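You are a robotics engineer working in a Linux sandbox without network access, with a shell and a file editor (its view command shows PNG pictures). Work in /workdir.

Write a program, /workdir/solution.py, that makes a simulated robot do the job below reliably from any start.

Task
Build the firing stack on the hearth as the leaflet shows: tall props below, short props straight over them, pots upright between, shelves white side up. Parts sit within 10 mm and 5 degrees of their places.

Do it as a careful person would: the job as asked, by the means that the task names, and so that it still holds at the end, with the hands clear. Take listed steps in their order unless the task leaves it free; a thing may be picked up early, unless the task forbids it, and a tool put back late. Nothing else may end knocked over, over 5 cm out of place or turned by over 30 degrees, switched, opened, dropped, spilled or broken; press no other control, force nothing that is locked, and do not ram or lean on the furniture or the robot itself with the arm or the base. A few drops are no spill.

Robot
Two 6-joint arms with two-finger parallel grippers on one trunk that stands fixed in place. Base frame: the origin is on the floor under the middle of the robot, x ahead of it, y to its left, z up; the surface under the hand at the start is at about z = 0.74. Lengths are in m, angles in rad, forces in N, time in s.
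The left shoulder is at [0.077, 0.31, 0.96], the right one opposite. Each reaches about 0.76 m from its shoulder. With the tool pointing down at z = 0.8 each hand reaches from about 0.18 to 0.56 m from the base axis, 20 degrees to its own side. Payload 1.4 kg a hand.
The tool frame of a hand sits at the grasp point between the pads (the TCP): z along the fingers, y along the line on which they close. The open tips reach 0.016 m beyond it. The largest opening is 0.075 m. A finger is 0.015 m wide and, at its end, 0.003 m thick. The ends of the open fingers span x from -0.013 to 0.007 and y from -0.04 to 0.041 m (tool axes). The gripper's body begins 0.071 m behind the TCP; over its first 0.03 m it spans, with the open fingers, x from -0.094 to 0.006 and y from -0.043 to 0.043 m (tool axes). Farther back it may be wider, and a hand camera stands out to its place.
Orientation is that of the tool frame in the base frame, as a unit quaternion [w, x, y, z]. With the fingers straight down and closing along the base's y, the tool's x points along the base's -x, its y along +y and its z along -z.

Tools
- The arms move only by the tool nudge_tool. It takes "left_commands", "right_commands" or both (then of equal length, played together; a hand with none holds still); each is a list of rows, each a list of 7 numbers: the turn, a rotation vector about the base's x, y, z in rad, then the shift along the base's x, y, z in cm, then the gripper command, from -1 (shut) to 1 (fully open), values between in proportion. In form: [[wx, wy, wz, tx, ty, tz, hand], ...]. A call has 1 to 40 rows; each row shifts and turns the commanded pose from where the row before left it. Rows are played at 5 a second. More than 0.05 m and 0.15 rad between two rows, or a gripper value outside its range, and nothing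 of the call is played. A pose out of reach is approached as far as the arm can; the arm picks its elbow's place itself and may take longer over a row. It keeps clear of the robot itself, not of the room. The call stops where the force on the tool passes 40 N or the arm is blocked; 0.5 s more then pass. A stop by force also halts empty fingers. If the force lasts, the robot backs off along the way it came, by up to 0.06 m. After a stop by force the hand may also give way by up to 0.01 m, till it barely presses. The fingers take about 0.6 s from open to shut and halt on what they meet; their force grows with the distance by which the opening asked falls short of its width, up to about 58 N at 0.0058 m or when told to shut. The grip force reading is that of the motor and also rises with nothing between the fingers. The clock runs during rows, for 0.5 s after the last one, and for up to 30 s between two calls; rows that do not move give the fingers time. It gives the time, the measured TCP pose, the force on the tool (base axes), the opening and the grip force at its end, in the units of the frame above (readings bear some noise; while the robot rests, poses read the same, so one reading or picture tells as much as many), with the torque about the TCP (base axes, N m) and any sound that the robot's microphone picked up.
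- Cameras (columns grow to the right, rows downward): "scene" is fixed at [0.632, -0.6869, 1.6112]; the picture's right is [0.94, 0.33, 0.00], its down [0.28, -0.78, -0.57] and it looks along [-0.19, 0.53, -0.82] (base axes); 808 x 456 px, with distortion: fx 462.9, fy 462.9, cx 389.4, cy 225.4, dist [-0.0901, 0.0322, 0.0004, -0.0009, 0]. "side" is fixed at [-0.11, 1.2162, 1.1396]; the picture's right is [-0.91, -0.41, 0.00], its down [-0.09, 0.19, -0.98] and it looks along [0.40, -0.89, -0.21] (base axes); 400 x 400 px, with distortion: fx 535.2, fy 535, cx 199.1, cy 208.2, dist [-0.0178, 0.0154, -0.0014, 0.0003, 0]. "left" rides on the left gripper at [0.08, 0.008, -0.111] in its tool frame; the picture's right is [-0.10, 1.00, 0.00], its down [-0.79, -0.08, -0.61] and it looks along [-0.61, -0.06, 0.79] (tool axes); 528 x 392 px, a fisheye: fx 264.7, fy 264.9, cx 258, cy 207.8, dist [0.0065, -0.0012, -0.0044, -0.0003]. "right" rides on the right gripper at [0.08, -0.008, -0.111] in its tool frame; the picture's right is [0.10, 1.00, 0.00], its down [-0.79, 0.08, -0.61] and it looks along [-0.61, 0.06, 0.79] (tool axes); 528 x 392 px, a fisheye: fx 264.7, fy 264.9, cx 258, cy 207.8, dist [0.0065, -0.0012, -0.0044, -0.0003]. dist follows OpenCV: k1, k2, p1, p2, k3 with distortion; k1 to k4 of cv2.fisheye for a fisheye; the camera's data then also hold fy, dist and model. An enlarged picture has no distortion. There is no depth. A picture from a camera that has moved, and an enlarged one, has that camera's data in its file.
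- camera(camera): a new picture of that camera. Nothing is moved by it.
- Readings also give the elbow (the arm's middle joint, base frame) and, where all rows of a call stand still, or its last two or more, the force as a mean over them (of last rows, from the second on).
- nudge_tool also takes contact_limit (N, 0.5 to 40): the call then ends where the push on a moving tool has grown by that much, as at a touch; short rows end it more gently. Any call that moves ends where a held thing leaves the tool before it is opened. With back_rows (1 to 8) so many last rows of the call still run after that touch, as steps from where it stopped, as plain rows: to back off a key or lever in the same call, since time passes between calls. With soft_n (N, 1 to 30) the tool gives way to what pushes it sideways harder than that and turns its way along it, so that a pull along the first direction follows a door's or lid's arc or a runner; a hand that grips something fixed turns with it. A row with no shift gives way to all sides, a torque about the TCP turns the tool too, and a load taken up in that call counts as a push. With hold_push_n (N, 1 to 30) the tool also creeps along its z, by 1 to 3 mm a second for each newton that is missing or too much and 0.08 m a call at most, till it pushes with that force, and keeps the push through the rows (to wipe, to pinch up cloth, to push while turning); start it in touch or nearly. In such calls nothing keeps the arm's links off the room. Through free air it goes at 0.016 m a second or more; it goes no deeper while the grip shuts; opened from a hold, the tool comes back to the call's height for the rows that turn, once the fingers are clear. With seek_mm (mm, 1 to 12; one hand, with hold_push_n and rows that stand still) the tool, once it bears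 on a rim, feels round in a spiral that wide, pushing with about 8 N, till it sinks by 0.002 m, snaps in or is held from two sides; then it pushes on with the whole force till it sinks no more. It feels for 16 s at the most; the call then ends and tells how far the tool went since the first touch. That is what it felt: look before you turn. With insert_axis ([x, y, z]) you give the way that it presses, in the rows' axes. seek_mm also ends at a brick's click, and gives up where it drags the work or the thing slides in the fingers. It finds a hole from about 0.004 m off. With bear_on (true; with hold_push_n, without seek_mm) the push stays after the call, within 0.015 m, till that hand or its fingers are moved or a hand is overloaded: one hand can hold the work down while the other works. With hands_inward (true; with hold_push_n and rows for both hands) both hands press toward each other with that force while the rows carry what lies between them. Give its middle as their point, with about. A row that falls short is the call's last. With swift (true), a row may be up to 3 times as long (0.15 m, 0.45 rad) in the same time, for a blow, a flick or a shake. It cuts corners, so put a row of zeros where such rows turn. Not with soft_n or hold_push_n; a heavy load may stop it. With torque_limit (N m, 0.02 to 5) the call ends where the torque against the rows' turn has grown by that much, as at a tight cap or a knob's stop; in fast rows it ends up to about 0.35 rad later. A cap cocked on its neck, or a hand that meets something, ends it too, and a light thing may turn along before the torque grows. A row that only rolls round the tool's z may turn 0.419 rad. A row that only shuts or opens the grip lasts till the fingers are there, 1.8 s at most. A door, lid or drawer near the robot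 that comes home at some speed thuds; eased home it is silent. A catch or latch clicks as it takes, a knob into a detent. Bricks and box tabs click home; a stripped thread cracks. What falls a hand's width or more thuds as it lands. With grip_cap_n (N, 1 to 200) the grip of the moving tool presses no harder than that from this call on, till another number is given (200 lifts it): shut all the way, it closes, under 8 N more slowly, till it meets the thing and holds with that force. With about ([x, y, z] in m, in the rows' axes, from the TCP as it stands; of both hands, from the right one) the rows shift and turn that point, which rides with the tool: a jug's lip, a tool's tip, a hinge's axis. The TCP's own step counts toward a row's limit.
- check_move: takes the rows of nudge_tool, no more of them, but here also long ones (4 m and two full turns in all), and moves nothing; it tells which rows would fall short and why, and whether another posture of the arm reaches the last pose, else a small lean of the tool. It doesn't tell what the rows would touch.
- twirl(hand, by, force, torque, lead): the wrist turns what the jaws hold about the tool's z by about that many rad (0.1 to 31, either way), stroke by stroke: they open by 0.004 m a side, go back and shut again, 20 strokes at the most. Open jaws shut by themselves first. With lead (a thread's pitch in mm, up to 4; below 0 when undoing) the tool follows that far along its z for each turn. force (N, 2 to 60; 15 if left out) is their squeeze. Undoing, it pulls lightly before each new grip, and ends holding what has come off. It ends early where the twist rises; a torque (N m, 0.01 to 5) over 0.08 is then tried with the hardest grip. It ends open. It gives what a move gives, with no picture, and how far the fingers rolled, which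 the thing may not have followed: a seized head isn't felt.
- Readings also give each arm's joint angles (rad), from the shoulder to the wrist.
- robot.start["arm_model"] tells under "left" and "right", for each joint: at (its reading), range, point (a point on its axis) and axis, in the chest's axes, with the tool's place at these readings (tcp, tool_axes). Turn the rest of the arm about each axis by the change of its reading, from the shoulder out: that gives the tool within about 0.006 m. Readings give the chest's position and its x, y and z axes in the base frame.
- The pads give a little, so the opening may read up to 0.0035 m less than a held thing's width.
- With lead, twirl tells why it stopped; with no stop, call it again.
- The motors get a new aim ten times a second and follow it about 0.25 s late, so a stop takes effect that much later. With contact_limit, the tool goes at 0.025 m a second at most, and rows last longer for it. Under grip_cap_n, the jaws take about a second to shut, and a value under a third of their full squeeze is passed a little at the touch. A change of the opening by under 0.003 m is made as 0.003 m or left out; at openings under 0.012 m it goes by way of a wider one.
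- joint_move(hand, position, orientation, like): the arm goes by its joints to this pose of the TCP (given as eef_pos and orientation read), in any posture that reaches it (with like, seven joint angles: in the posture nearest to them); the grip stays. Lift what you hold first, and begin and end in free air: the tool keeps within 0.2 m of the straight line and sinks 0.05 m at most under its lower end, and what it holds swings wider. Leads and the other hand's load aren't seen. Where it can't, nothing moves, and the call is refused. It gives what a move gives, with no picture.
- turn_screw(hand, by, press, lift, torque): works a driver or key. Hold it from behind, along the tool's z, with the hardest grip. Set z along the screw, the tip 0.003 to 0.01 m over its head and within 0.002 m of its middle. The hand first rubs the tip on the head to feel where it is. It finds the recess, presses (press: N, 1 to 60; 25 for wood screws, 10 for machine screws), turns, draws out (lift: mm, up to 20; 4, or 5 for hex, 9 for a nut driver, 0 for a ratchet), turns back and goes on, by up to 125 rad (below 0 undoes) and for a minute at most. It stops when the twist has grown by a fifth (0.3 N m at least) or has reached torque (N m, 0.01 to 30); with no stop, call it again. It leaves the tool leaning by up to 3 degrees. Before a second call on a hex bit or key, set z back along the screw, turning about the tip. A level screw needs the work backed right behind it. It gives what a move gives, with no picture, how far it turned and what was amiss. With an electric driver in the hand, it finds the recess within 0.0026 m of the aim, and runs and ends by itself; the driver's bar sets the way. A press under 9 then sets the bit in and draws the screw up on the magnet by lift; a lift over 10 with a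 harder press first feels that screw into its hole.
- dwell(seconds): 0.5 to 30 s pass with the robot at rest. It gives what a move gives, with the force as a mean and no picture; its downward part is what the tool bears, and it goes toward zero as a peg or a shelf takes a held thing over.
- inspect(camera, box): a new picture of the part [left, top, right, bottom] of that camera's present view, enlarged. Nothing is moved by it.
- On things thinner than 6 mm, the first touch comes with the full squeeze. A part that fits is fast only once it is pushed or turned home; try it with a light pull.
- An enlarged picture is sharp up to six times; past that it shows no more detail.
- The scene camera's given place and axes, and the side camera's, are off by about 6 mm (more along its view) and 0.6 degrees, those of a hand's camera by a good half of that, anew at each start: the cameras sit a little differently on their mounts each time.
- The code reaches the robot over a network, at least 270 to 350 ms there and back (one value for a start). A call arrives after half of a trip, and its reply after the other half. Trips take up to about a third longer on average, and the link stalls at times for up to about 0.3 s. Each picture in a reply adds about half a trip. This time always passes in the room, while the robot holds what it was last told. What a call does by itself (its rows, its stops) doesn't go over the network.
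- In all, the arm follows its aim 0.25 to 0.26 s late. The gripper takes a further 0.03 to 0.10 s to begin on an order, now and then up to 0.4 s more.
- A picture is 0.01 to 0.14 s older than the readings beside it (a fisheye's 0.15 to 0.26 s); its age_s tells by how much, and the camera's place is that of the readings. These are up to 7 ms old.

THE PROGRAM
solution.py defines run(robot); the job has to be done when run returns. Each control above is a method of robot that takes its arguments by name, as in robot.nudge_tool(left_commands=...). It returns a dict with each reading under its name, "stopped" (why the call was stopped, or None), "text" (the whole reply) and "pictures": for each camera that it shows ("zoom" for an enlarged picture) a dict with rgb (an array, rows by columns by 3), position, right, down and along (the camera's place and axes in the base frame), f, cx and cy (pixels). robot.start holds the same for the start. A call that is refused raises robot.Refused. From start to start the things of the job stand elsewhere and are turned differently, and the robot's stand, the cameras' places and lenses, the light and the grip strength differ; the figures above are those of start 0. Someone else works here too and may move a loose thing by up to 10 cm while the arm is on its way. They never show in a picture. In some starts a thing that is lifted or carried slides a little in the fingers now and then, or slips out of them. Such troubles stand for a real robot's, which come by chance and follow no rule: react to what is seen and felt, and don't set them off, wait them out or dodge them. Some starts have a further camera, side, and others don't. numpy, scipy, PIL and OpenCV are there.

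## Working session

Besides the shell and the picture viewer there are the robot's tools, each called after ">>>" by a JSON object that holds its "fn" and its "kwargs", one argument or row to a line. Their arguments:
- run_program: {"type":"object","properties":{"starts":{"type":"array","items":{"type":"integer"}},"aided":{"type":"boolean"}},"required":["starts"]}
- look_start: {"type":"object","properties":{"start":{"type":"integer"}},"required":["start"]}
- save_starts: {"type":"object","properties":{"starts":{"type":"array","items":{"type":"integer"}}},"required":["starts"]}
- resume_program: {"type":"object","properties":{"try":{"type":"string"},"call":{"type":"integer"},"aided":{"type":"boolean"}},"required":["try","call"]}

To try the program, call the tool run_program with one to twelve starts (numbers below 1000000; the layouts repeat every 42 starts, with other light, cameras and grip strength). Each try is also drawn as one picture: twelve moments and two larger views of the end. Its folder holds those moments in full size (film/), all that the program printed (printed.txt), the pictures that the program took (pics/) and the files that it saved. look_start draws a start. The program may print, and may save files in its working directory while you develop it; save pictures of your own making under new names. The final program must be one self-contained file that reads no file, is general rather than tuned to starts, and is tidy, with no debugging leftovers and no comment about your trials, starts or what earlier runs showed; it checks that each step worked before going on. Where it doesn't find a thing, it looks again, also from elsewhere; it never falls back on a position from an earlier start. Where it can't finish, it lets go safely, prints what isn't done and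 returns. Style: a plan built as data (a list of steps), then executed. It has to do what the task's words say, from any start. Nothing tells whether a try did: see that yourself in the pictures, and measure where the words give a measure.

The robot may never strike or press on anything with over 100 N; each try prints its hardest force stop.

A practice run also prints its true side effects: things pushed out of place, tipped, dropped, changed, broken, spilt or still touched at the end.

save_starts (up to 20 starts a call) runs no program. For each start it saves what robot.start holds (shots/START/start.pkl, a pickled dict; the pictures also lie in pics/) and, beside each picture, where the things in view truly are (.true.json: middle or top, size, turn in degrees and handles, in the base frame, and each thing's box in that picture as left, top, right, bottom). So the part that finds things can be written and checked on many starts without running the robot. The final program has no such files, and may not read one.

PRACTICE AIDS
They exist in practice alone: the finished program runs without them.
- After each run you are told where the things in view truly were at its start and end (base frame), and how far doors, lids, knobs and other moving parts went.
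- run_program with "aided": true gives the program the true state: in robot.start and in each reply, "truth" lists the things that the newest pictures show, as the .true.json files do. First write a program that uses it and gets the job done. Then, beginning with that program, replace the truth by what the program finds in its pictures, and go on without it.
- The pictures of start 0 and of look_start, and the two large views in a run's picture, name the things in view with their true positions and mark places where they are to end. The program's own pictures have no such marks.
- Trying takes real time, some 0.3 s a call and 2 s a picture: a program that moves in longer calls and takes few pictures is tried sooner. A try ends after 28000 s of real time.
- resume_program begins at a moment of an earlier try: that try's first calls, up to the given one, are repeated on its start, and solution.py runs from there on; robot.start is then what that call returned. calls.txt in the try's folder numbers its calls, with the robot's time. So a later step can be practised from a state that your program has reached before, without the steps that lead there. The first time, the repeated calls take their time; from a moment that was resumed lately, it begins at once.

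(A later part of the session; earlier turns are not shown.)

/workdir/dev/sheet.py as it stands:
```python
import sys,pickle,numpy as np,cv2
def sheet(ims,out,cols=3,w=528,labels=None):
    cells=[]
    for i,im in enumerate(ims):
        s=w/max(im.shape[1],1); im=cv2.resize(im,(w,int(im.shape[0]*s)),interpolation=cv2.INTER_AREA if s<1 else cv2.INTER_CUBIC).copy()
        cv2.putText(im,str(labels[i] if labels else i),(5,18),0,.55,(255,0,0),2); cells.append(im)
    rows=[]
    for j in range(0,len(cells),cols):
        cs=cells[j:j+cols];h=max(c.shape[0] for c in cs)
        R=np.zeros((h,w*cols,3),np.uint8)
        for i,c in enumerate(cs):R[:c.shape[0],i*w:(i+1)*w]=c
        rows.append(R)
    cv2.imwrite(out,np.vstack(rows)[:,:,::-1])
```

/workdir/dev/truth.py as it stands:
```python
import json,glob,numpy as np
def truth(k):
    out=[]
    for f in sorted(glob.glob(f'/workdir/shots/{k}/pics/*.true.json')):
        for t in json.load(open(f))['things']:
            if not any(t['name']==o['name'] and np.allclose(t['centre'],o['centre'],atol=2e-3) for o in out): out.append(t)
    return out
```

```bash
cd /workdir; cat src/g_plan.py
```

```text
# ---------------------------------------------------------------------------------------- planning

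KILN = (0.36, -0.53, 0.15, 1.12)        # from the hearth's middle: x, y; then its radius and top
ROBOT_PLATE = Block(box((-100, 165), (-440, 440), (0, 855)), "hand")
LEAFLET_SPACE = Block([(x, y, z) for y in (-235, 235) for x, z in ((-4, 0), (154, 255), (250, 0))], "paper")


def finger_spheres():
    """Points on the faces of the shut fingers: place in the tool frame, radius, and the way that each opens."""
    points = []
    for z in (16.6, 12, 7, 2, -3, -9, -15, -22, -30, -39, -48, -58):
        least, thick = (np.interp(-z, -FINGER[:, 0], FINGER[:, column]) for column in (1, 2))
        for part in np.linspace(0, 1, 2 + int((FINGER_EDGE - least) / (8 if z > -25 else 16))):
            x = FINGER_EDGE + part * (least - FINGER_EDGE)
            for y in [thick * (1 - 0.3 * part) + 0.5] + [0] * (part in (0, 1)):
                points += [(x * MM, side * y * MM, z * MM, 0, side) for side in (-1, 1)]
    return np.array(points)


def body_spheres():
    """The same for the rest of the hand: its body, the fingers' slides, the motors, the camera and its stalk."""
    spheres = [(x, y, -73, 21, 0) for x in (-79, -56, -32, -9) for y in (-28, 0, 28)]
    spheres += [(x, 9 * side, -73, 21, side) for x in (-79, -56, -32, -9) for side in (-1, 1)]
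    spheres += [(-44, 0, -105, 36, 0), (-44, 0, -135, 36, 0), (-44, 0, -166, 48, 0), (-74, 0, -98, 24, 0)]
    spheres += [(88, y, -121, 22, 0) for y in (-8, 8)] + [(x, 0, -126, 13, 0) for x in (0, 16, 32, 48, 64)]
    return np.array(spheres) * [MM, MM, MM, MM, 1]


FINGER_SPHERES, BODY_SPHERES = finger_spheres(), body_spheres()


def arm_spheres(hand, joints):
    """Centres and radii of spheres round the forearm, the wrist, and the motor that stands out in front of it."""
    _, elbow, wrist, centre = np.moveaxis(forward(hand, joints)[1], 1, 0)
    link = unit(centre - wrist)
    front = np.cross(link, upright((0, 0, 0), joints[:, 0])[:, :3, 1])
    points = [wrist + part * (elbow - wrist) for part in (0, 0.25, 0.5)]
    points += [centre - 8 * MM * link + out * front for out in (40 * MM, 68 * MM)]
    return np.stack(points, 1), np.array([55, 45, 45, 45, 47]) * MM


def resting(hand):
    """The joints at which an arm waits, turned away to its own side."""
    return np.array([0.9 * side_of(hand), 0.0, 1.7, 1.2, 0.0, 0.0])


def load_spheres(arm):
    """Points on both ends of the part in the hand, in the tool frame."""
    if not arm.held:
        return np.zeros((0, 5))
    shape = arm.held.shape
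    points = [polar(r, a, z) for z in (0, shape.height) for r in np.arange(shape.radius, 0, -0.03)
              for a in np.linspace(0, 2 * np.pi, 8 + int(r / 0.004), endpoint=False)]
    return np.c_[carry(arm.in_hand, points), np.zeros((len(points), 2))]


class Obstacles:
    """All that one arm has to keep clear of, as columns (x, y, radius, top) and convex blocks."""

    def __init__(self, bench, arm, but=(), stack_top=None):
        self.arm = arm
        self.columns = [(*shoulder_of(hand)[:2], 0.055, 1.0) for hand in HANDS] + [(-0.03, 0, 0.04, 2.0)]
        other = HANDS[arm.hand == "left"]
        self.columns += [(*place[:2], 0.08, place[2] + 0.08) for place in forward(other, resting(other))[1][1:]]
        self.blocks = [(np.eye(4), ROBOT_PLATE)]
        if bench.hearth:
            self.columns.append((*(bench.hearth.position[:2] + KILN[:2]), *KILN[2:]))
        if stack_top:
            self.columns.append((*bench.hearth.position[:2], SHAPES["shelf"].radius, stack_top))
        for thing in bench.things + bench.missed:
            if thing.kind == "leaflet":
                self.blocks.append((inverse(thing.pose), LEAFLET_SPACE))
            elif thing not in but:
                axis = carry(thing.pose, np.outer((0, 0.5, 1), UP) * thing.shape.height)
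                top = axis[:, 2].max() + thing.shape.radius * np.sin(tilt_of(thing.pose))
                spots = axis if norm(axis[2, :2] - axis[0, :2]) > 4 * MM else axis[1:2]
                self.columns += [(*spot[:2], thing.shape.radius, top) for spot in spots]

    def gap(self, joints, opening, floor=TABLE, foot=None):
        """The least distance from the arm and its load to anything, for each set of joints.

        Where foot gives the height on which a part rests, the load is left out and the fingers may go that low.
        """
        spheres = np.vstack([FINGER_SPHERES, BODY_SPHERES] + ([] if foot else [load_spheres(self.arm)]))
        slide = np.multiply.outer(opening / 2, np.outer(spheres[:, 4], (0, 1, 0)))
        points, under_fingers = carry(self.arm.tool_at(joints), spheres[:, :3] + slide), np.inf
        if foot:
            heights = points[:, :len(FINGER_SPHERES), 2]
            under_fingers = 4.5 * MM + 2 * (heights.min(1) - foot)
            np.maximum(heights, foot + 0.02, out=heights)
        centres, radii = arm_spheres(self.arm.hand, joints)
        points, radii = np.hstack([points, centres]), np.r_[spheres[:, 3], radii]
        gaps = points[..., 2] - floor
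        low, high = points.min((0, 1), initial=9), points.max((0, 1), initial=-9)
        for x, y, radius, top in self.columns:
            if norm(np.clip((x, y), low[:2], high[:2]) - (x, y)) < radius + 0.08 and top > low[2] - 0.08:
                aside, above = np.hypot(points[..., 0] - x, points[..., 1] - y) - radius, points[..., 2] - top
                gaps = np.minimum(gaps, np.hypot(np.maximum(aside, 0), np.maximum(above, 0))
                                  + np.minimum(np.maximum(aside, above), 0))
        for into, block in self.blocks:
            gaps = np.minimum(gaps, (carry(into, points) @ block.normals.T + block.offsets).max(-1))
        return np.minimum((gaps - radii).min(-1, initial=1), under_fingers)

    def strain(self, poses, openings, foot, lift):
        """How awkward each tool pose is for taking or leaving a part whose foot is that high; inf if unfit."""
        flat, openings = poses.reshape(-1, 4, 4), np.broadcast_to(openings, poses.shape[:-2]).ravel()
        joints = self.arm.joints_for(flat)
        slack = np.minimum(room(joints), 0.03 + room(self.arm.joints_for(shifted(flat, lift * UP))))
        usable, cost = (slack > 0.03) & (np.abs(flat[:, 2, 1]) < 0.27), np.full(len(flat), np.inf)
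        gap = self.gap(joints[usable], openings[usable], foot=foot)
        cost[usable] = (np.where(gap > 2 * MM, (6 * MM / np.maximum(gap, MM)) ** 2, np.inf)
                        + (0.07 / slack[usable]) ** 2 + joints[usable] ** 2 @ (0.05, 0, 0, 0, 0.3, 0.1))
        for bump in self.arm.bumps:
            step = difference(flat, bump)
            cost += 5 * ((norm(step[:, :2]) < 0.02) & (norm(step[:, 3:]) < 0.25))
        return cost.reshape(poses.shape[:-2])

    def route(self, goal, opening):
        """Legs that go straight up, across, and straight down till just clear above the goal pose."""
        arm, heights = self.arm, np.outer(np.arange(0, 0.3, 0.01), UP)
        ups, downs = (arm.joints_for(shifted(pose, heights)) for pose in (arm.tool, goal))
        ups[0] = arm.joints
        ups = ups[:1 + np.argmin(np.r_[room(ups[1:]) > -0.01, False])]
        downs = downs[:np.argmin(np.r_[room(downs) > 0, False])]
        way = np.linspace(0, 1, 28)[:, None]
        bends = [np.array([0, -up, fold, up - fold - lean, 0, 0])
                 for up in (0, 0.12, 0.25, 0.45) for fold in (0, -0.25, 0.3) for lean in (0, 0.3)]
        for margin, floor in ((25 * MM, TABLE + 0.07), (20 * MM, TABLE), (12 * MM, TABLE), (5 * MM, TABLE)):
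            starts, ends = (np.flatnonzero(self.gap(leg, opening, floor) > margin) for leg in (ups, downs))
            options = sorted(itertools.product(starts[:12:3], ends[:12:3], bends),
                             key=lambda option: 0.04 * (option[0] + option[1]) + 1.5 * norm(option[2]))
            for i, j, bend in options:
                across = ups[i] + way * (downs[j] - ups[i]) + np.sin(np.pi * way) * bend
                across = np.clip(across, JOINT_LOW, JOINT_HIGH)
                if self.gap(across, opening, floor).min() > 0.8 * margin:
                    return ups[:i + 1], across, downs[ends[0]:j + 1][::-1]
        raise Trouble("no free way for the arm")


@dataclass
class Grasp:
    pose: np.ndarray        # of the tool, in the part's frame
    width: float
    cost: float


@dataclass
class Way:
    """A way for the fingers to lie across a part (mm and degrees)."""
    width: float
    yaw: float = 0
    ahead: float = 0
    aside: float = 0
    lean: float = 0


# A shelf is held across its ring, with one finger in the hole.  A cone pack is held by its pat; where it
# stands close behind something, by the pat's far end, with the hand leaning to one side.
WAYS = {
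    "tall prop": [Way(24.9)], "short prop": [Way(24.9)], "beaker": [Way(45)], "bowl": [Way(48)], "vase": [Way(46)],
    "shelf": [Way(56, aside=53.5), Way(56, aside=-53.5)],
    "cone pack": [Way(20, 0), Way(20, 180), Way(44, 90), Way(44, 270)]
    + [Way(20, yaw, ahead=15, lean=lean) for yaw in (0, 180) for lean in (-14, -10, 10, 14)],
}
# For each kind (mm): the heights of the finger tips over its foot when it stands, the better one first.
TIPS = {"tall prop": (32, 46), "short prop": (14, 24), "beaker": (35, 43), "bowl": (9, 16), "vase": (6,),
        "cone pack": (2.5,), "shelf": (1.5,)}
# At the end of its reach the hand has to lean far, and so to hold the part high, or its camera would meet the bench.
FAR_TIPS = {"tall prop": 55, "short prop": 32, "beaker": 46, "bowl": 21, "vase": 22}
# Where to hold a part that has fallen over, measured along its axis.
WAISTS = {"tall prop": (37, 55), "short prop": (22, 33), "beaker": (36, 48), "bowl": (22, 15), "vase": (26,),
          "cone pack": (10,)}
PAD_MIDDLE, PAD_END = np.array([-3, 0, 4]) * MM, np.array([1, 0, 11]) * MM
FINGER_ROOM = 13 * MM                   # by this much the fingers open wider than the part
DETOUR = 3.0                            # the cost of setting a part down on the way


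def grasps_for(kind):
    """Poses in which to hold an upright part."""
    holds = [(tip, pitch, PAD_END if tip < 5 else PAD_MIDDLE, 0.4 * rank) for rank, tip in enumerate(TIPS[kind])
             for pitch in (0, 10, 20, 28, 33, 37, 42, 47, 50, 53, 57)]
    holds += [(FAR_TIPS[kind], pitch, PAD_END, 2.0) for pitch in (53, 56, 58, 61, 64) if kind in FAR_TIPS]
    corners = np.array([(FINGER_EDGE, 0, FINGER[0, 0]), (FINGER[0, 1], 0, FINGER[0, 0])]) * MM
    for (tip, pitch, pad, cost), way in itertools.product(holds, WAYS[kind]):
        axes = tool_axes(way.yaw * DEG, pitch * DEG, way.lean * DEG)
        position = polar(way.ahead * MM, way.yaw * DEG) + (0, way.aside * MM, 0) - axes @ pad
        position[2] = (tip + abs(axes[2, 1]) * way.width / 2) * MM - (corners @ axes[2]).min()
        cost += ((pitch - 15) / 35) ** 2 + 0.6 * abs(way.lean)
        yield Grasp(frame(position, axes), way.width * MM, cost)


def turning_grasps_for(kind):
    """Poses in which to hold a part aslant, so that the wrist can turn it between standing, lying and upside down."""
    slants = (10, 22, 32, 38, 45, 52, 58, 70) + (125, 130, 135, 140, 160) * (kind in POTS)
    for waist, way, slant, sign in itertools.product(WAISTS[kind], WAYS[kind][:4], slants, (1, -1)):
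        axes = tool_axes(way.yaw * DEG, sign * slant * DEG)
        shy = 0 if is_round(kind) else polar(4 * MM * sign, way.yaw * DEG)
        yield Grasp(frame(waist * MM * UP - shy - axes @ PAD_END, axes), way.width * MM, 0.0)


def endwise_grasps_for(kind):
    """Poses in which to hold a lying part by its two ends, which serve to lay it down somewhere handier."""
    shape = SHAPES[kind]
    if is_round(kind) and shape.height + FINGER_ROOM < FULL_OPENING:
        for side in (1, -1):
            axes = tool_axes(0, 0, side * np.pi / 2)
            on_axis = (-3 * MM, 0, FINGER[0, 0] * MM - shape.radius + 4 * MM)
            yield Grasp(frame(shape.height / 2 * UP - axes @ on_axis, axes), shape.height, 2.0)


GRASPS = {kind: list(grasps_for(kind)) for kind in STOCK}
TURNING_GRASPS = {kind: [*turning_grasps_for(kind), *endwise_grasps_for(kind)] for kind in WAISTS}
FULL_CIRCLE = np.arange(0, 360, 10) * DEG
SKEWS = np.arange(-30, 31, 10) * DEG    # closing fingers square up a cone pack that they meet this much askew


def is_upset(part):
    """Whether a part has to be turned before it can be held in the usual way."""
    return tilt_of(part.pose) > 20 * DEG and part.kind != "shelf"


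class Handlings:
    """The cost of each arm, grasp and turning of the part, for taking or leaving it at one pose."""

    def __init__(self, surroundings, kind, pose, taking, grasps=None, any_way_round=False):
        self.arms, self.grasps, self.pose = [each.arm for each in surroundings], grasps or GRASPS[kind], pose
        self.turns, extra, level = FULL_CIRCLE, 0, tilt_of(pose) < 20 * DEG
        widths = np.array([[grasp.width] for grasp in self.grasps])
        if not is_round(kind) and not (any_way_round and level):
            self.turns = SKEWS if taking and level else np.zeros(1)
            extra = (self.turns / np.where(widths < 0.03, 15 * DEG, 3 * DEG)) ** 2
            widths = widths + 2 * SHAPES[kind].radius * np.abs(np.sin(self.turns))
        self.openings = np.minimum(widths + FINGER_ROOM, FULL_OPENING) + 0 * self.turns
        self.tools = pose @ upright((0, 0, 0), self.turns) @ np.array([[grasp.pose] for grasp in self.grasps])
        foot = carry(pose, SHAPES[kind].corners)[:, 2].min()
        lift = 0.04 if taking else np.clip(0.93 - foot, 0.04, 0.1)
        self.costs = np.array([each.strain(self.tools, self.openings, foot, lift) for each in surroundings])
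        self.costs += extra + np.array([[grasp.cost / 2] for grasp in self.grasps])

    @property
    def least(self):
        """The cost of each arm and grasp at its best turning."""
        return self.costs.min(-1)

    def end(self, arm, grasp):
        """The part's pose, turned to suit that arm and grasp (both are indices)."""
        return self.pose @ upright((0, 0, 0), self.turns[self.costs[arm, grasp].argmin()])


class Transfer:
    """The best way for one arm to take a part and set it down; its cost is infinite if there is none."""

    def __init__(self, part, take, leave, cost_after=0.0):
        costs = take.least + leave.least
        a, g = np.unravel_index(costs.argmin(), costs.shape)
        turning = take.costs[a, g].argmin()
        self.part, self.arm, self.grasp, self.cost = part, take.arms[a], take.grasps[g], costs.min() + cost_after
        self.hold = inverse(part.pose) @ take.tools[g, turning]     # the tool in the part's frame
        self.opening, self.end = take.openings[g, turning], leave.end(a, g)


def cheapest(transfers):
    return min((t for t in transfers if t and np.isfinite(t.cost)), key=lambda t: t.cost, default=None)


def roomy_spots(bench, part, count):
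    """Shifts from the origin to spots on the bench with room for the part, the handiest first."""
    def reach(thing):
        return thing.shape.radius if thing.stands else thing.shape.bound

    spots = lattice((BENCH_FRONT + 0.05, 0.1), (-0.48, 0.48), 0.03) + bench.hearth.position * [1, 1, 0]
    taken = [(thing.middle, reach(thing)) for thing in bench.parts + [bench.hearth] if thing is not part]
    taken += [(batten, SHAPES["shelf"].radius) for batten in bench.battens]
    free = np.min([norm(spots[:, :2] - middle[:2]) - radius for middle, radius in taken], 0) - reach(part)
    merit = np.minimum(free, 0.07) - 0.1 * norm(spots[:, :2] - (0.38, 0)) - 0.05 * norm(spots - part.position)
    merit[free < 0.02] = -np.inf
    chosen = []
    while len(chosen) < count and np.isfinite(merit.max()):
        chosen.append(spots[merit.argmax()])
        merit[norm(spots - chosen[-1]) < 0.06] = -np.inf
    return chosen


ON_BENCH = upright((0, 0, TABLE))


def stopover(bench, part, leave, now, later):
    """The best transfer to a free spot on the bench, from which the part can later go on to where it is left."""
    take, best = Handlings(now, part.kind, part.pose, True), None
    for tried, spot in enumerate(roomy_spots(bench, part, 14)):
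        if best and best.cost < take.least.min() + leave.least.min() + 1 + 0.3 * tried:
            break
        down, up = (Handlings(around, part.kind, shifted(ON_BENCH, spot), taking, any_way_round=True)
                    for around, taking in ((now, False), (later, True)))
        onward = (up.costs + leave.least[..., None]).min((0, 1))
        down.costs += onward.min() if is_round(part.kind) else onward
        best = cheapest([best, Transfer(part, take, down)])
    return best


def resting_poses(kind, spots):
    """Poses on these spots in which a part stands, then those in which it lies, then those that are upside down."""
    yield [shifted(ON_BENCH, spot) for spot in spots]
    if kind != "shelf":
        yield [shifted(pose, spot) for spot in spots[:6] for pose in laid(kind, [POTS.get(kind, 90)], 45)]
    if kind in POTS:
        yield [shifted(pose, spot) for spot in spots for pose in laid(kind, [180], 360)]


def righting(bench, part, around):
    """The best transfer that stands a fallen part up, or else leaves it so that the next ones can."""
    kind, grasps, spots = part.kind, TURNING_GRASPS[part.kind], roomy_spots(bench, part, 16)
    takes = [Handlings(around, kind, pose, True, grasps)
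             for pose in [part.pose] + [end_for_end(part)] * kind.endswith("prop")]
    if not spots or np.isinf(min(take.least.min() for take in takes)):
        return None
    best, onward = None, None
    for poses in resting_poses(kind, spots):
        leaves = [Handlings(around, kind, pose, False, grasps, True) for pose in poses]
        afters = [0 if onward is None else (leave.least + onward).min() + DETOUR for leave in leaves]
        best = cheapest([best] + [Transfer(part, take, *end) for take in takes for end in zip(leaves, afters)])
        if best and best.cost < 4 * DETOUR:
            break
        onward = np.min([leave.least + after for leave, after in zip(leaves, afters)], 0)
    return best


def unloading(bench, arm):
    """A pose on the bench in which the part in the hand can be left: standing if that can be done, else lying."""
    kind, grasps = arm.held.kind, [Grasp(inverse(arm.in_hand), arm.width, 0.0)]
    spots, around = roomy_spots(bench, arm.held, 16), [Obstacles(bench, arm)]
    for poses in resting_poses(kind, spots):
        leaves = [Handlings(around, kind, pose, False, grasps, True) for pose in poses]
        best = min(leaves, key=lambda leave: leave.least.min(), default=None)
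        if best and np.isfinite(best.least.min()):
            return best.end(0, 0)
    raise Trouble(f"no spot was found on which to leave the {kind}")
```

```bash
cd /workdir; cat src/d_arm.py src/e_motion.py; grep -n "FORCED" -A40 runs/029_start56/log.txt | sed -n 60,130p | cut -c1-230
```

```text
# -------------------------------------------------------------------------------------- kinematics
# Joints are kept in one form for both arms: heading, shoulder, elbow, wrist pitch, wrist yaw, roll.

UPPER_ARM, FOREARM, FOREARM_BEND, WRIST, SHOULDER_OFFSET = 0.264, 0.2523, 0.2402, 0.074, 0.02
TOOL_OFFSET = np.array([0.044, 0.0, 0.1663])
TOOL_DOWN = np.diag([-1.0, 1.0, -1.0])
JOINT_LOW = np.array([-2.0, -1.536, 0.5, -1.536, -1.536, -2.059])
JOINT_HIGH = np.array([2.0, 2.059, 3.054, 1.536, 1.536, 2.059])


def side_of(hand):
    return 1 if hand == "left" else -1


def shoulder_of(hand):
    return np.array([0.06, 0.3 * side_of(hand), 0.96])


def joints_from(reading, hand):
    q, side = reading[hand + "_joint angles"], side_of(hand)
    return np.array([-side * q[0], q[1], q[3], q[4], side * (q[5] - np.pi / 2), side * q[6]])


def tool_axes(yaw, pitch, roll=0.0):
    """The tool pointing down, then leant forward by pitch and headed to yaw; the camera trails it."""
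    angles = np.stack(np.broadcast_arrays(yaw, -np.asarray(pitch), roll), -1)
    return Rotation.from_euler("ZYX", angles.reshape(-1, 3)).as_matrix().reshape(angles.shape + (3,)) @ TOOL_DOWN


def forward(hand, joints):
    """The tool's pose, and the places of shoulder, elbow, wrist pitch joint and wrist centre."""
    heading, shoulder, elbow, pitch, yaw, roll = np.moveaxis(np.asarray(joints), -1, 0)
    out = np.stack([np.cos(heading), np.sin(heading), 0 * heading], -1)
    places = [shoulder_of(hand) + SHOULDER_OFFSET * out]
    for length, angle in ((UPPER_ARM, shoulder), (FOREARM, shoulder + elbow - FOREARM_BEND),
                          (WRIST, shoulder + elbow + pitch)):
        places.append(places[-1] + length * (np.sin(angle)[..., None] * out + np.cos(angle)[..., None] * UP))
    axes = tool_axes(heading, np.pi - shoulder - elbow - pitch, yaw) @ upright(0 * out, -roll)[..., :3, :3]
    return frame(places[-1] + axes @ TOOL_OFFSET, axes), np.stack(places, -2)


def solve(hand, pose):
    """Joints for a tool pose.  Where it is out of reach they lie beyond their limits."""
    axes = pose[..., :3, :3]
    centre = pose[..., :3, 3] - axes @ TOOL_OFFSET - shoulder_of(hand)
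    heading = np.arctan2(centre[..., 1], centre[..., 0])
    local = upright(0 * centre, -heading)[..., :3, :3] @ axes
    lean = np.arctan2(local[..., 0, 2], local[..., 2, 2]) % (2 * np.pi)
    yaw = np.arcsin(np.clip(local[..., 1, 2], -1, 1))
    roll = np.arctan2(-local[..., 1, 0], local[..., 1, 1])
    out = norm(centre[..., :2]) - SHOULDER_OFFSET - WRIST * np.sin(lean)
    up = centre[..., 2] - WRIST * np.cos(lean)
    cosine = (out ** 2 + up ** 2 - UPPER_ARM ** 2 - FOREARM ** 2) / (2 * UPPER_ARM * FOREARM)
    bend = np.arccos(np.clip(cosine, -1, 1))
    shoulder = np.arctan2(out, up) - np.arctan2(FOREARM * np.sin(bend), UPPER_ARM + FOREARM * np.cos(bend))
    elbow = bend + FOREARM_BEND
    return np.stack([heading, shoulder, elbow, lean - shoulder - elbow, yaw, roll], -1)


def room(joints):
    """How far the joints are from their nearest limit; the elbow's counts less, as it fades near full stretch."""
    return np.minimum((joints - JOINT_LOW) * [1, 1, 0.5, 1, 1, 1], JOINT_HIGH - joints).min(-1)


def levers(joints):
    """The lever (m) by which the hand's weight pulls on each joint."""
    _, shoulder, elbow, pitch, yaw, _ = np.moveaxis(joints, -1, 0)
    lean, hand = shoulder + elbow + pitch, 0.07
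    on_pitch = (WRIST + hand * np.cos(yaw)) * np.sin(lean)
    on_elbow = on_pitch + FOREARM * np.sin(shoulder + elbow - FOREARM_BEND)
    on_shoulder = on_elbow + UPPER_ARM * np.sin(shoulder)
    return np.stack([0 * yaw, on_shoulder, on_elbow, on_pitch, hand * np.cos(lean) * np.sin(yaw), 0 * yaw], -1)


# ------------------------------------------------------------------------------------------ moving

class Trouble(Exception):
    """Something did not work this time; the step may be tried again."""


class Hopeless(Exception):
    """The job cannot be finished."""


# What the readings leave out: joint offsets, give (rad per m of lever), the arm's stand, its camera's seat.
ERROR_MEAN = np.r_[np.zeros(6), (0, 0.03, 0, 0.06, 0.14, 0), np.zeros(12)]
ERROR_SPREAD = np.r_[np.array([0.7, 0.7, 0.7, 3.5, 2.5, 3.5]) * DEG, (0, 0.01, 0.02, 0.03, 0.06, 0),
                     (0.02, 0.02, 0.015), np.array([0.5, 0.8, 2.0]) * DEG, (0.003, 0.004, 0.006), [0.4 * DEG] * 3]
ERROR_DRIFT = np.r_[(0.002, 0.001, 0.001, 0.002, 0.002, 0.003), np.zeros(18)]
ERROR_OF_NEW_MAP = np.r_[np.zeros(12), (0.1, 0.1, 0, 0, 0, 10 * DEG), np.zeros(6)]
CAMERA_NOISE = spread(*[0.3 * MM] * 3, *[0.05 * DEG] * 3)
SOFTNESS = np.array([0, 0.0094, 0.018, 0.085, 0.079, 0.109])    # of the joints, in rad per N m
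SHELF_WEIGHT, PART_WEIGHT = 3.4, 0.55


class Arm:
    """One arm: where its fingers truly are, as learnt from its camera, and the calls that move them."""

    def __init__(self, robot, hand):
        self.robot, self.hand = robot, hand
        self.read(robot.start)
        self.aim, self.opening = self.joints, FULL_OPENING
        self.held = self.in_hand = self.lost = None
        self.bumps = []                 # tool poses at which this arm has failed, and which it then shuns
        read_pose = forward(hand, self.joints)[0]
        self.bracket = self.mount = inverse(read_pose) @ View(robot.start["pictures"][hand]).given
        self.errors, self.doubt, self.mounts = ERROR_MEAN, spread(*ERROR_SPREAD), []
        self.learn(read_pose, spread(*[8 * MM] * 3, 1, 1, 1), inverse(self.bracket))

    def read(self, reply):
        self.joints, self.width = joints_from(reply, self.hand), reply[self.hand + "_width"]
        return reply

    # ---- the model

    def camera_at(self, joints, errors):
        offsets, give, stand, seat = np.split(errors, 4, -1)
        flange = forward(self.hand, joints + offsets + give * levers(joints))[0]
        return nudged(np.eye(4), stand) @ flange @ self.bracket @ nudged(np.eye(4), seat)

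    def tool_at(self, joints):
        return self.camera_at(joints, self.errors) @ inverse(self.mount)

    @property
    def tool(self):
        return self.tool_at(self.joints)

    @property
    def lag(self):
        """How far the tool is from where its motors aim; it grows when the tool presses on something."""
        return norm(difference(self.tool_at(self.aim + self.sag(self.joints)), self.tool)[:3])

    def joints_for(self, pose):
        """The joint readings at which the tool is truly at this pose."""
        offsets, give, stand, seat = np.split(self.errors, 4)
        back = self.mount @ inverse(self.bracket @ nudged(np.eye(4), seat))
        bent = solve(self.hand, inverse(nudged(np.eye(4), stand)) @ pose @ back)
        return bent - offsets - give * levers(bent - offsets - give * levers(bent - offsets))

    def sag(self, joints):
        """How far the joints fall short of their aim under the weight of the held part."""
        if not self.held:
            return 0 * joints
        tools = forward(self.hand, joints[..., None, :] + 1e-6 * np.eye(7, 6, -1))[0]
        heights = carry(tools @ self.in_hand, [self.held.shape.height / 2 * UP])[..., 0, 2]
        weight = SHELF_WEIGHT if self.held.kind == "shelf" else PART_WEIGHT
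        return weight * SOFTNESS * (heights[..., :1] - heights[..., 1:]) / 1e-6

    def linear(self, errors, ahead=np.eye(4)):
        """The camera's pose under these errors, and how it changes with each of them."""
        poses = self.camera_at(self.joints, errors + 1e-6 * np.eye(25, 24, -1)) @ ahead
        return poses[0], difference(poses[1:], poses[0]).T / 1e-6

    def learn(self, pose, cov, ahead=np.eye(4)):
        """Kalman update of the errors from a measured pose of the camera, or of a frame ahead of it."""
        errors = self.errors
        for _ in range(3):
            expected, slope = self.linear(errors, ahead)
            gain = self.doubt @ slope.T @ np.linalg.inv(slope @ self.doubt @ slope.T + cov + CAMERA_NOISE)
            errors = self.errors + gain @ (difference(pose, expected) + slope @ (errors - self.errors))
        self.errors, self.doubt = errors, self.doubt - gain @ slope @ self.doubt

    def straighten(self):
        """Bring the tool's place and the arm's heading back to their readings.  Returns the move for the map."""
        offsets, give, stand, seat = np.split(self.errors, 4)
        believed = upright(self.tool[:3, 3], stand[5] + offsets[0])
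        move = level_with(frame(forward(self.hand, self.joints)[0][:3, 3]), believed) @ inverse(believed)
        self.errors = np.r_[offsets, give, difference(move @ nudged(np.eye(4), stand), np.eye(4)), seat]
        return move

    # ---- the camera

    def view(self):
        """A new picture, with the camera where the arm's model expects it."""
        view = View(self.robot.camera(camera=self.hand)["pictures"][self.hand])
        self.doubt = self.doubt + spread(*ERROR_DRIFT)
        view.pose, slope = self.linear(self.errors)
        view.cov = 4 * (slope @ self.doubt @ slope.T + CAMERA_NOISE)
        view.riders = [Thing("hand", self.tool, shape=hand_shape(self.width))]
        if self.held:
            self.held.pose, self.held.cov = self.tool @ self.in_hand, FIXED
            view.riders.append(self.held)
        return view

    def enlarge(self, view, thing):
        """An enlarged picture of a thing in the view that was just taken."""
        pixels = np.clip(view.project(thing.corners), 0, view.size)
        middle, half = (pixels.min(0) + pixels.max(0)) / 2, np.clip(np.ptp(pixels, axis=0).max() / 2 + 30, 85, 170)
        middle = np.clip(middle, half, view.size - 1 - half)
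        reply = self.robot.inspect(camera=self.hand, box=[int(edge) for edge in (*middle - half, *middle + half)])
        close = View(reply["pictures"]["zoom"])
        close.pose, close.riders = view.pose @ inverse(view.given) @ close.given, view.riders
        return close

    def measure_fingers(self, view):
        """Find the open fingers in a picture, which tells how the camera sits on this hand."""
        hand = view.riders[0]
        fingers = Thing("hand", view.pose @ inverse(self.mount), spread(*[5 * MM] * 3, *[0.3 * DEG] * 3),
                        hand_shape(self.width, whole=False))
        cov, view.cov, view.riders = view.cov, FIXED, [fingers]
        if borne_out(fit([view], [], [fingers], [10, 8, 5, 3, 2])[0], [fingers], 0.3, 40):
            self.mounts.append(difference(inverse(fingers.pose) @ view.pose, self.bracket))
            self.mount = nudged(self.bracket, np.median(self.mounts, 0))
        hand.pose, view.cov, view.riders = view.pose @ inverse(self.mount), cov, [hand]

    # ---- the moves

    def play(self, steps, **options):
        """Play steps of the tool, then rest a moment."""
        grip = -1.0 if self.held else 2 * self.opening / FULL_OPENING - 1
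        rows = np.array([[*step[3:], *step[:3] * 100, grip] for step in np.vstack([steps, np.zeros(6)])]).tolist()
        for first in range(0, len(rows), 40):
            try:
                reply = self.robot.nudge_tool(**{self.hand + "_commands": rows[first:first + 40]}, **options)
                stopped, fell_short = self.read(reply)["stopped"], any("out of reach" in name for name in reply)
            except self.robot.Refused as refusal:
                stopped, fell_short = str(refusal), True
            if stopped or fell_short:
                self.aim = self.joints
            if self.held and (self.width < 12 * MM or "left the tool" in (stopped or "")):
                self.held.pose, self.lost, self.held = self.tool @ self.in_hand, self.held, None
                raise Trouble(f"the {self.lost.kind} is not in the {self.hand} hand")
            if stopped:
                raise Trouble(f"the {self.hand} arm was stopped: {stopped}")
            if fell_short:
                break

    def lead(self, legs, stride):
        """Lead the motors' aim along legs, each a run of joint angles, easing in and out of each."""
        stride, spin = (min(stride, 0.03), 0.11) if self.held else (stride, 0.14)
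        marks = [self.aim[None]]
        for leg in legs:
            leg = np.vstack([marks[-1][-1], leg])
            poses = forward(self.hand, leg)[0]
            steps = difference(poses[1:], poses[:-1])
            effort = np.r_[0, np.cumsum(np.maximum(norm(steps[:, :3]) / stride, norm(steps[:, 3:]) / spin))]
            time = np.linspace(0, 1, int(1.6 * effort[-1]) + 2)[1:]
            eased = effort[-1] * time ** 2 * (3 - 2 * time)
            marks.append(np.column_stack([np.interp(eased, effort, angles) for angles in leg.T]))
        poses = forward(self.hand, np.vstack(marks))[0]
        self.aim = marks[-1][-1]
        self.play(difference(poses[1:], poses[:-1]))

    def follow(self, legs):
        """Go through free air along legs, each a run of joint readings."""
        self.lead([leg - self.sag(leg) for leg in legs], 0.045)
        end = self.tool_at(legs[-1][-1])
        if norm(difference(end, self.tool)[:3]) > 0.025:
            self.bumps.append(end)
            self.relax()
            raise Trouble(f"the {self.hand} arm was held up on its way")
        self.aim = self.joints - self.sag(self.joints)

    def glide(self, goal, stride=0.02):
        """Move the tool a short way, straight to a pose."""
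        way = np.linspace(0, 1, 9)[1:, None] * difference(goal, self.tool)
        joints = self.joints_for(nudged(self.tool, way))
        if room(joints[-1]) < -0.02:
            raise Trouble(f"the {self.hand} arm does not reach there")
        self.lead([joints + self.aim - self.joints], stride)

    def settle(self, goal, across, along):
        """Work off what the joints' friction leaves, till the tool is that near to the goal, across and in height."""
        for _ in range(6):
            miss = difference(goal, self.tool)
            there = norm(miss[:2]) < across and abs(miss[2]) < along and norm(miss[3:]) < 1.2 * DEG
            if there or self.lag > 18 * MM:
                break
            self.glide(nudged(self.tool, 0.8 * miss))

    def lower(self, goal):
        """Go down to the goal in short steps, or till something holds the tool up."""
        stalled, left = 0.0, self.tool[2, 3] - goal[2, 3]
        while left > 1.7 * MM and stalled < (4 * MM if left < 3 * MM else 12 * MM):
            step = np.clip(left / 2, 2 * MM, 4 * MM if stalled else 12 * MM)
            self.glide(shifted(goal, (left - step) * UP), 0.005)
            before, left = left, self.tool[2, 3] - goal[2, 3]
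            stalled = 0.0 if before - left > 0.6 * step else stalled + step - (before - left)

    def relax(self):
        """Aim at where the arm is, so that it neither presses on anything nor holds it up."""
        self.lead([self.joints[None]], 0.01)

    def open(self, opening):
        self.opening, self.held = min(opening, FULL_OPENING), None
        self.play(np.zeros((1, 6)))

    def shut(self, part, force):
        self.held = part
        self.play(np.zeros((3, 6)), grip_cap_n=force)
533-TAKE bowl right pitch 29/-32 tilt 59/0 cost 12.4 at [ 663.8 -454.4  750.3] cpu 114
534-set a bowl at 300 degrees, 85 mm over the hearth: no free way for the arm
535-TAKE bowl right pitch 29/-32 tilt 59/0 cost 17.4 at [ 663.8 -454.4  750.3] cpu 117
536-set a bowl at 300 degrees, 85 mm over the hearth: no free way for the arm
537-TAKE bowl right pitch 29/-32 tilt 59/0 cost 22.4 at [ 663.8 -454.4  750.3] cpu 120
538-set a bowl at 300 degrees, 85 mm over the hearth: no free way for the arm
539-TAKE bowl right pitch 29/-32 tilt 59/0 cost 27.4 at [ 663.8 -454.4  750.3] cpu 124
540-set a bowl at 300 degrees, 85 mm over the hearth: no free way for the arm
541-TAKE bowl right pitch 29/-32 tilt 59/0 cost 32.4 at [ 663.8 -454.4  750.3] cpu 127
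542-set a bowl at 300 degrees, 85 mm over the hearth: no free way for the arm
543-TAKE bowl right pitch 29/-32 tilt 59/0 cost 37.4 at [ 663.8 -454.4  750.3] cpu 131
544-set a bowl at 300 degrees, 85 mm over the hearth: no free way for the arm
545-TAKE bowl right pitch 29/-32 tilt 59/0 cost 42.4 at [ 663.8 -454.4  750.3] cpu 135
546-set a bowl at 300 degrees, 85 mm over the hearth: no free way for the arm
547-TAKE bowl right pitch 29/-32 tilt 59/0 cost 47.4 at [ 663.8 -454.4  750.3] cpu 139
548-set a bowl at 300 degrees, 85 mm over the hearth: no free way for the arm
549-TAKE bowl right pitch 29/-32 tilt 59/0 cost 52.4 at [ 663.8 -454.4  750.3] cpu 143
550-set a bowl at 300 degrees, 85 mm over the hearth: no free way for the arm
551-   #435 t868 r follow n19 cmd [-372.9  -93.7  108.3] did [-370.3  -90.1  105.2] at [ 238.7 -519.5 1002.4] lag [-2.5  1.6  2. ] F [-0.1 -1.   0. ] w60.4 g0.0 
552-Not done:
553-  set a bowl at 300 degrees, 85 mm over the hearth
554-  set a bowl at 180 degrees, 85 mm over the hearth
555-  look over what the shelf is to cover
556-  bring forward what the stack would hem in
```

```bash
cd /workdir; cat dev/lib.py; cat dev/t76.py; sed -n 505,532p runs/029_start56/log.txt | cut -c1-230
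```

```text
import sys,os,glob,pickle,json,time
sys.path.insert(0,'/workdir/dev')
from truth import truth
from sheet import sheet
for _f in sorted(glob.glob('/workdir/src/*.py'),key=lambda f:os.path.basename(f).replace('_',' ')):
    exec(compile(open(_f).read(),_f,'exec'),globals())
np.set_printoptions(precision=4,suppress=True,linewidth=170)
KIND={'tall kiln prop':'tall prop','short kiln prop':'short prop','raw blue beaker':'beaker','raw pink bowl':'bowl','kiln shelf':'shelf','raw green vase':'vase','cone pack':'cone pack'}
def true_things(T,s=0.0004):
    return [Thing(KIND[t['name']],upright([*t['centre'][:2],t['foot_top_z'][0]],t['yaw']*DEG),spread(s,s,1e-5,1e-5,1e-5,0.01)) for t in T]
def add_hand(view,hand,opening=0.075):
    sgn=1 if hand=='left' else -1
    R=np.array([[-0.0975*sgn,0.9952,0],[0,0,0],[-0.609,-0.06*sgn,0.7908]]);R[1]=np.cross(R[2],R[0])
    M=frame([0.08,0.008*sgn,-0.111],Rotation.from_matrix(R.T).as_matrix())
    t=Thing('hand',view.pose@inverse(M),shape=hand_shape(opening));view.riders.append(t);return t
def overlay(view,things,wanted=None,scale=2,reach=2):
    im=cv2.resize(np.clip(view.image,0,255).astype(np.uint8),None,fx=scale,fy=scale,interpolation=cv2.INTER_CUBIC)
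    o=Outline(view,things,wanted if wanted is not None else things)
    if len(o.points):
        m=o.search(view,reach)
        for p,e in zip(o.pixels,m):
            cv2.circle(im,tuple(np.round(((p+.5)*scale-.5)*16).astype(int)),14,(0,255,0) if abs(e)<1.3 else (255,0,0),-1,cv2.LINE_AA,4)
    return im
def start(k): return pickle.load(open(f'/workdir/shots/{k}/start.pkl','rb'))

class Replay:
    def __init__(s,k): s.start=start(k);s.next=None
    def camera(s,camera): return s.next

def load(run):
    p=glob.glob(f'/workdir/runs/{run}*/log.pkl')[0]
    return pickle.load(open(p,'rb'))
def looks(L):
    out=[];last=None
    for n,k,r in L:
        if n in('camera','inspect'): last=r
        if n=='view': out.append((last,k))
    return out
def rebuild(last,k):
    v=View(list(last['pictures'].values())[0]);v.pose=k['pose']
    things=[Thing(a,b) for a,b in k['things']]
    v.riders=[Thing('hand',v.pose@inverse(k['mount']),shape=hand_shape(k['width']))]
    if k['held']: v.riders.append(Thing(*k['held']))
    return v,things
def save(name,im): cv2.imwrite('/workdir/pics/'+name,im[...,::-1])
def zooms(L):
    """(plain picture, view record, zoom picture, in_hand prior, truth)"""
    out=[];cam=None
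    for n,k,r in L:
        if n=='camera': cam=r
        if n=='view': rec=k
        if n=='inspect': z=r
        if n=='zoom': out.append((cam,rec,z,k['in_hand']))
    return out
def zoom_view(cam,rec,z):
    v,things=rebuild(cam,rec);w=View(z['pictures']['zoom']);w.pose=v.pose@inverse(v.given)@w.given;w.riders=v.riders
    return v,w,things
from t17 import *
def case(k,i,rng,tilt):
    J=setup(k);B=J.bench
    for pl in STACK[:i]:
        p=min(J.loose(pl.kind),key=lambda p:rng.random());p.pose=pl.pose(B.hearth)
    pl=STACK[i];part=min(J.loose(pl.kind),key=lambda p:rng.random());o=part.position*[1,1,0]
    for _ in range(200):
        P=laid(part.kind,[tilt],10);P=P[rng.integers(len(P))]
        part.pose=shifted(P,o+np.r_[rng.normal(0,.03,2),0])
        c=part.corners
        if all(np.min(norm(c[:,:2]-t.position[:2]))>t.shape.radius for t in B.parts+[B.hearth] if t is not part) and (carry(inverse(B.of_kind('leaflet')[0].pose),c)[:,0].max()<0): break
    return J,part,pl
for n in range(int(sys.argv[1]),40,2):
    rng=np.random.default_rng(n);k=n%40;i=rng.choice([i for i,p in enumerate(STACK) if p.kind=='bowl'])
    J,part,pl=case(k,i,rng,float(sys.argv[2]));out=[];t0=time.time();m0=part.middle
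    sh=shoulder_of(HANDS[int(m0[1]<0)]);d=m0-sh
    ok=False;steps=0;seq=[]
    try:
        for steps in range(1,9):
            t=J.choose(pl);seq.append(f'{t.part.kind[:4]}{tilt_of(t.end)/DEG:.0f}:{t.cost:.1f}');do(J,t,out,'')
            if part.stands: ok=True;break
    except (Trouble,Hopeless) as e: out.append(str(e))
    print('OK ' if ok else 'BAD',n,steps,'dist %.2f'%norm(d[:2]),'NOROUTE'*('NOROUTE' in ''.join(out)),*seq,f'{time.time()-t0:.0f}s',flush=True)
   confirm bowl [168 125] rel [ 124.9 -468.2    0. ] err[-0.5  3.3  0. ] tilt 0.0/0
   #419 t803 r settle n2 cmd [-1.8  0.2 -0. ] did [-0.4  2.  -1. ] at [ 665.1 -470.7  799.9] lag [-2.9 -1.9  0.9] F [ 5.3 -1.2 -0.5] w60.8 g0.1 
   #420 t804 r settle n2 cmd [-1.5 -1.4  0.8] did [-2.  -0.9 -3.4] at [ 663.1 -471.6  796.5] lag [-2.3 -2.4  5.1] F [ 0.9 -1.4 -0.6] w60.8 g0.1 
   #421 t806 r lower n5 cmd [  0.2  -1.  -11.9] did [ 0.8 -0.2 -8.6] at [ 663.9 -471.8  787.9] lag [-3.  -3.   1.8] F [-0.4 -0.2  0.4] w60.8 g0.1 
   #422 t808 r lower n5 cmd [ -0.6  -0.8 -11. ] did [-0.7 -0.9 -8.6] at [ 663.2 -472.8  779.3] lag [-2.9 -2.8 -0.6] F [ 0.4 -0.1  0.3] w60.8 g0.2 
   #423 t809 r lower n4 cmd [ 0.   0.2 -6.7] did [-1.3  0.2 -9.5] at [ 661.9 -472.5  769.9] lag [-1.5 -2.8  2.2] F [ 2.7 -1.7  0.1] w60.8 g0.1 
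   #424 t810 r lower n2 cmd [ 1.4  0.  -2. ] did [ 1.   0.2 -2.3] at [ 663.  -472.3  767.5] lag [-1.1 -2.9  2.6] F [-4.5  3.   1. ] w60.8 g0.0 
   look94 r [173 117] corr [-0.9  0.1  0.3 -0.   0.1  0.1] 
   #426 t812 r settle n2 cmd [ 0.8 -0.3 -1.3] did [ 1.3 -0.8 -0.8] at [ 664.1 -473.1  767. ] lag [-1.6 -2.4  2. ] F [-1.4  0.   0.2] w60.8 g0.0 
   #427 t815 r shut n4 cmd [0. 0. 0.] did [-0.3  0.4 -2.6] at [ 663.7 -472.7  764.4] lag [-3.9 -2.1  0.8] F [-0.4 -0.4  0.3] w45.6 g12.1 
PUT [569.6 -50.5 865. ]
FORCED DROP row 9
   #428 t822 r follow n15 cmd [  9.8  50.5 108.9] did [ 10.2  48.1 103.5] at [ 673.9 -424.6  867.8] lag [-109.   373.    91.5] F [ 0.8 -0.3  0.2] w0.0 g0.4 the held thing left the tool heard: thud
set a bowl at 300 degrees, 85 mm over the hearth: the bowl is not in the right hand
SEARCH ['bowl'] cpu 89
   #429 t826 r follow n15 cmd [-53.3  67.6  12.5] did [-53.7  67.4  18.7] at [ 620.3 -357.2  886.5] lag [ 0.7  0.5 -2. ] F [-1.3 -0.4 -0.4] w60.4 g0.0 
   look95 r [78 61] corr [-1.7 -1.2 -2.4  0.2  0.5  0. ] 
   #431 t830 r follow n11 cmd [ -9.1 -49.8   9.8] did [ -9.1 -47.4  11.2] at [ 610.  -404.8  896.7] lag [ 0.1 -2.5 -2.6] F [-1.   0.  -0.3] w60.4 g0.0 
   look96 r [0 0] corr [0. 0. 0. 0. 0. 0.] 
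   #433 t833 r follow n7 cmd [ -2.  -24.5  -2.4] did [ -0.9 -24.6   0.6] at [ 609.  -429.4  897.3] lag [-0.7  0.2 -3.2] F [-2.1  1.5 -0.2] w60.4 g0.2 
   look97 r [0 0] corr [0. 0. 0. 0. 0. 0.] 
FOUND cpu 108 ('bowl', [650.0, -451.0, 759.0], 'err[-0.4  0.8 -1.5] tilt 58.9/62', '')
FOUND cpu 108
FOUND cpu 108
TAKE bowl right pitch 29/-32 tilt 59/0 cost 2.4 at [ 663.8 -454.4  750.3] cpu 109
set a bowl at 300 degrees, 85 mm over the hearth: no free way for the arm
TAKE bowl right pitch 29/-32 tilt 59/0 cost 7.4 at [ 663.8 -454.4  750.3] cpu 111
set a bowl at 300 degrees, 85 mm over the hearth: no free way for the arm
```

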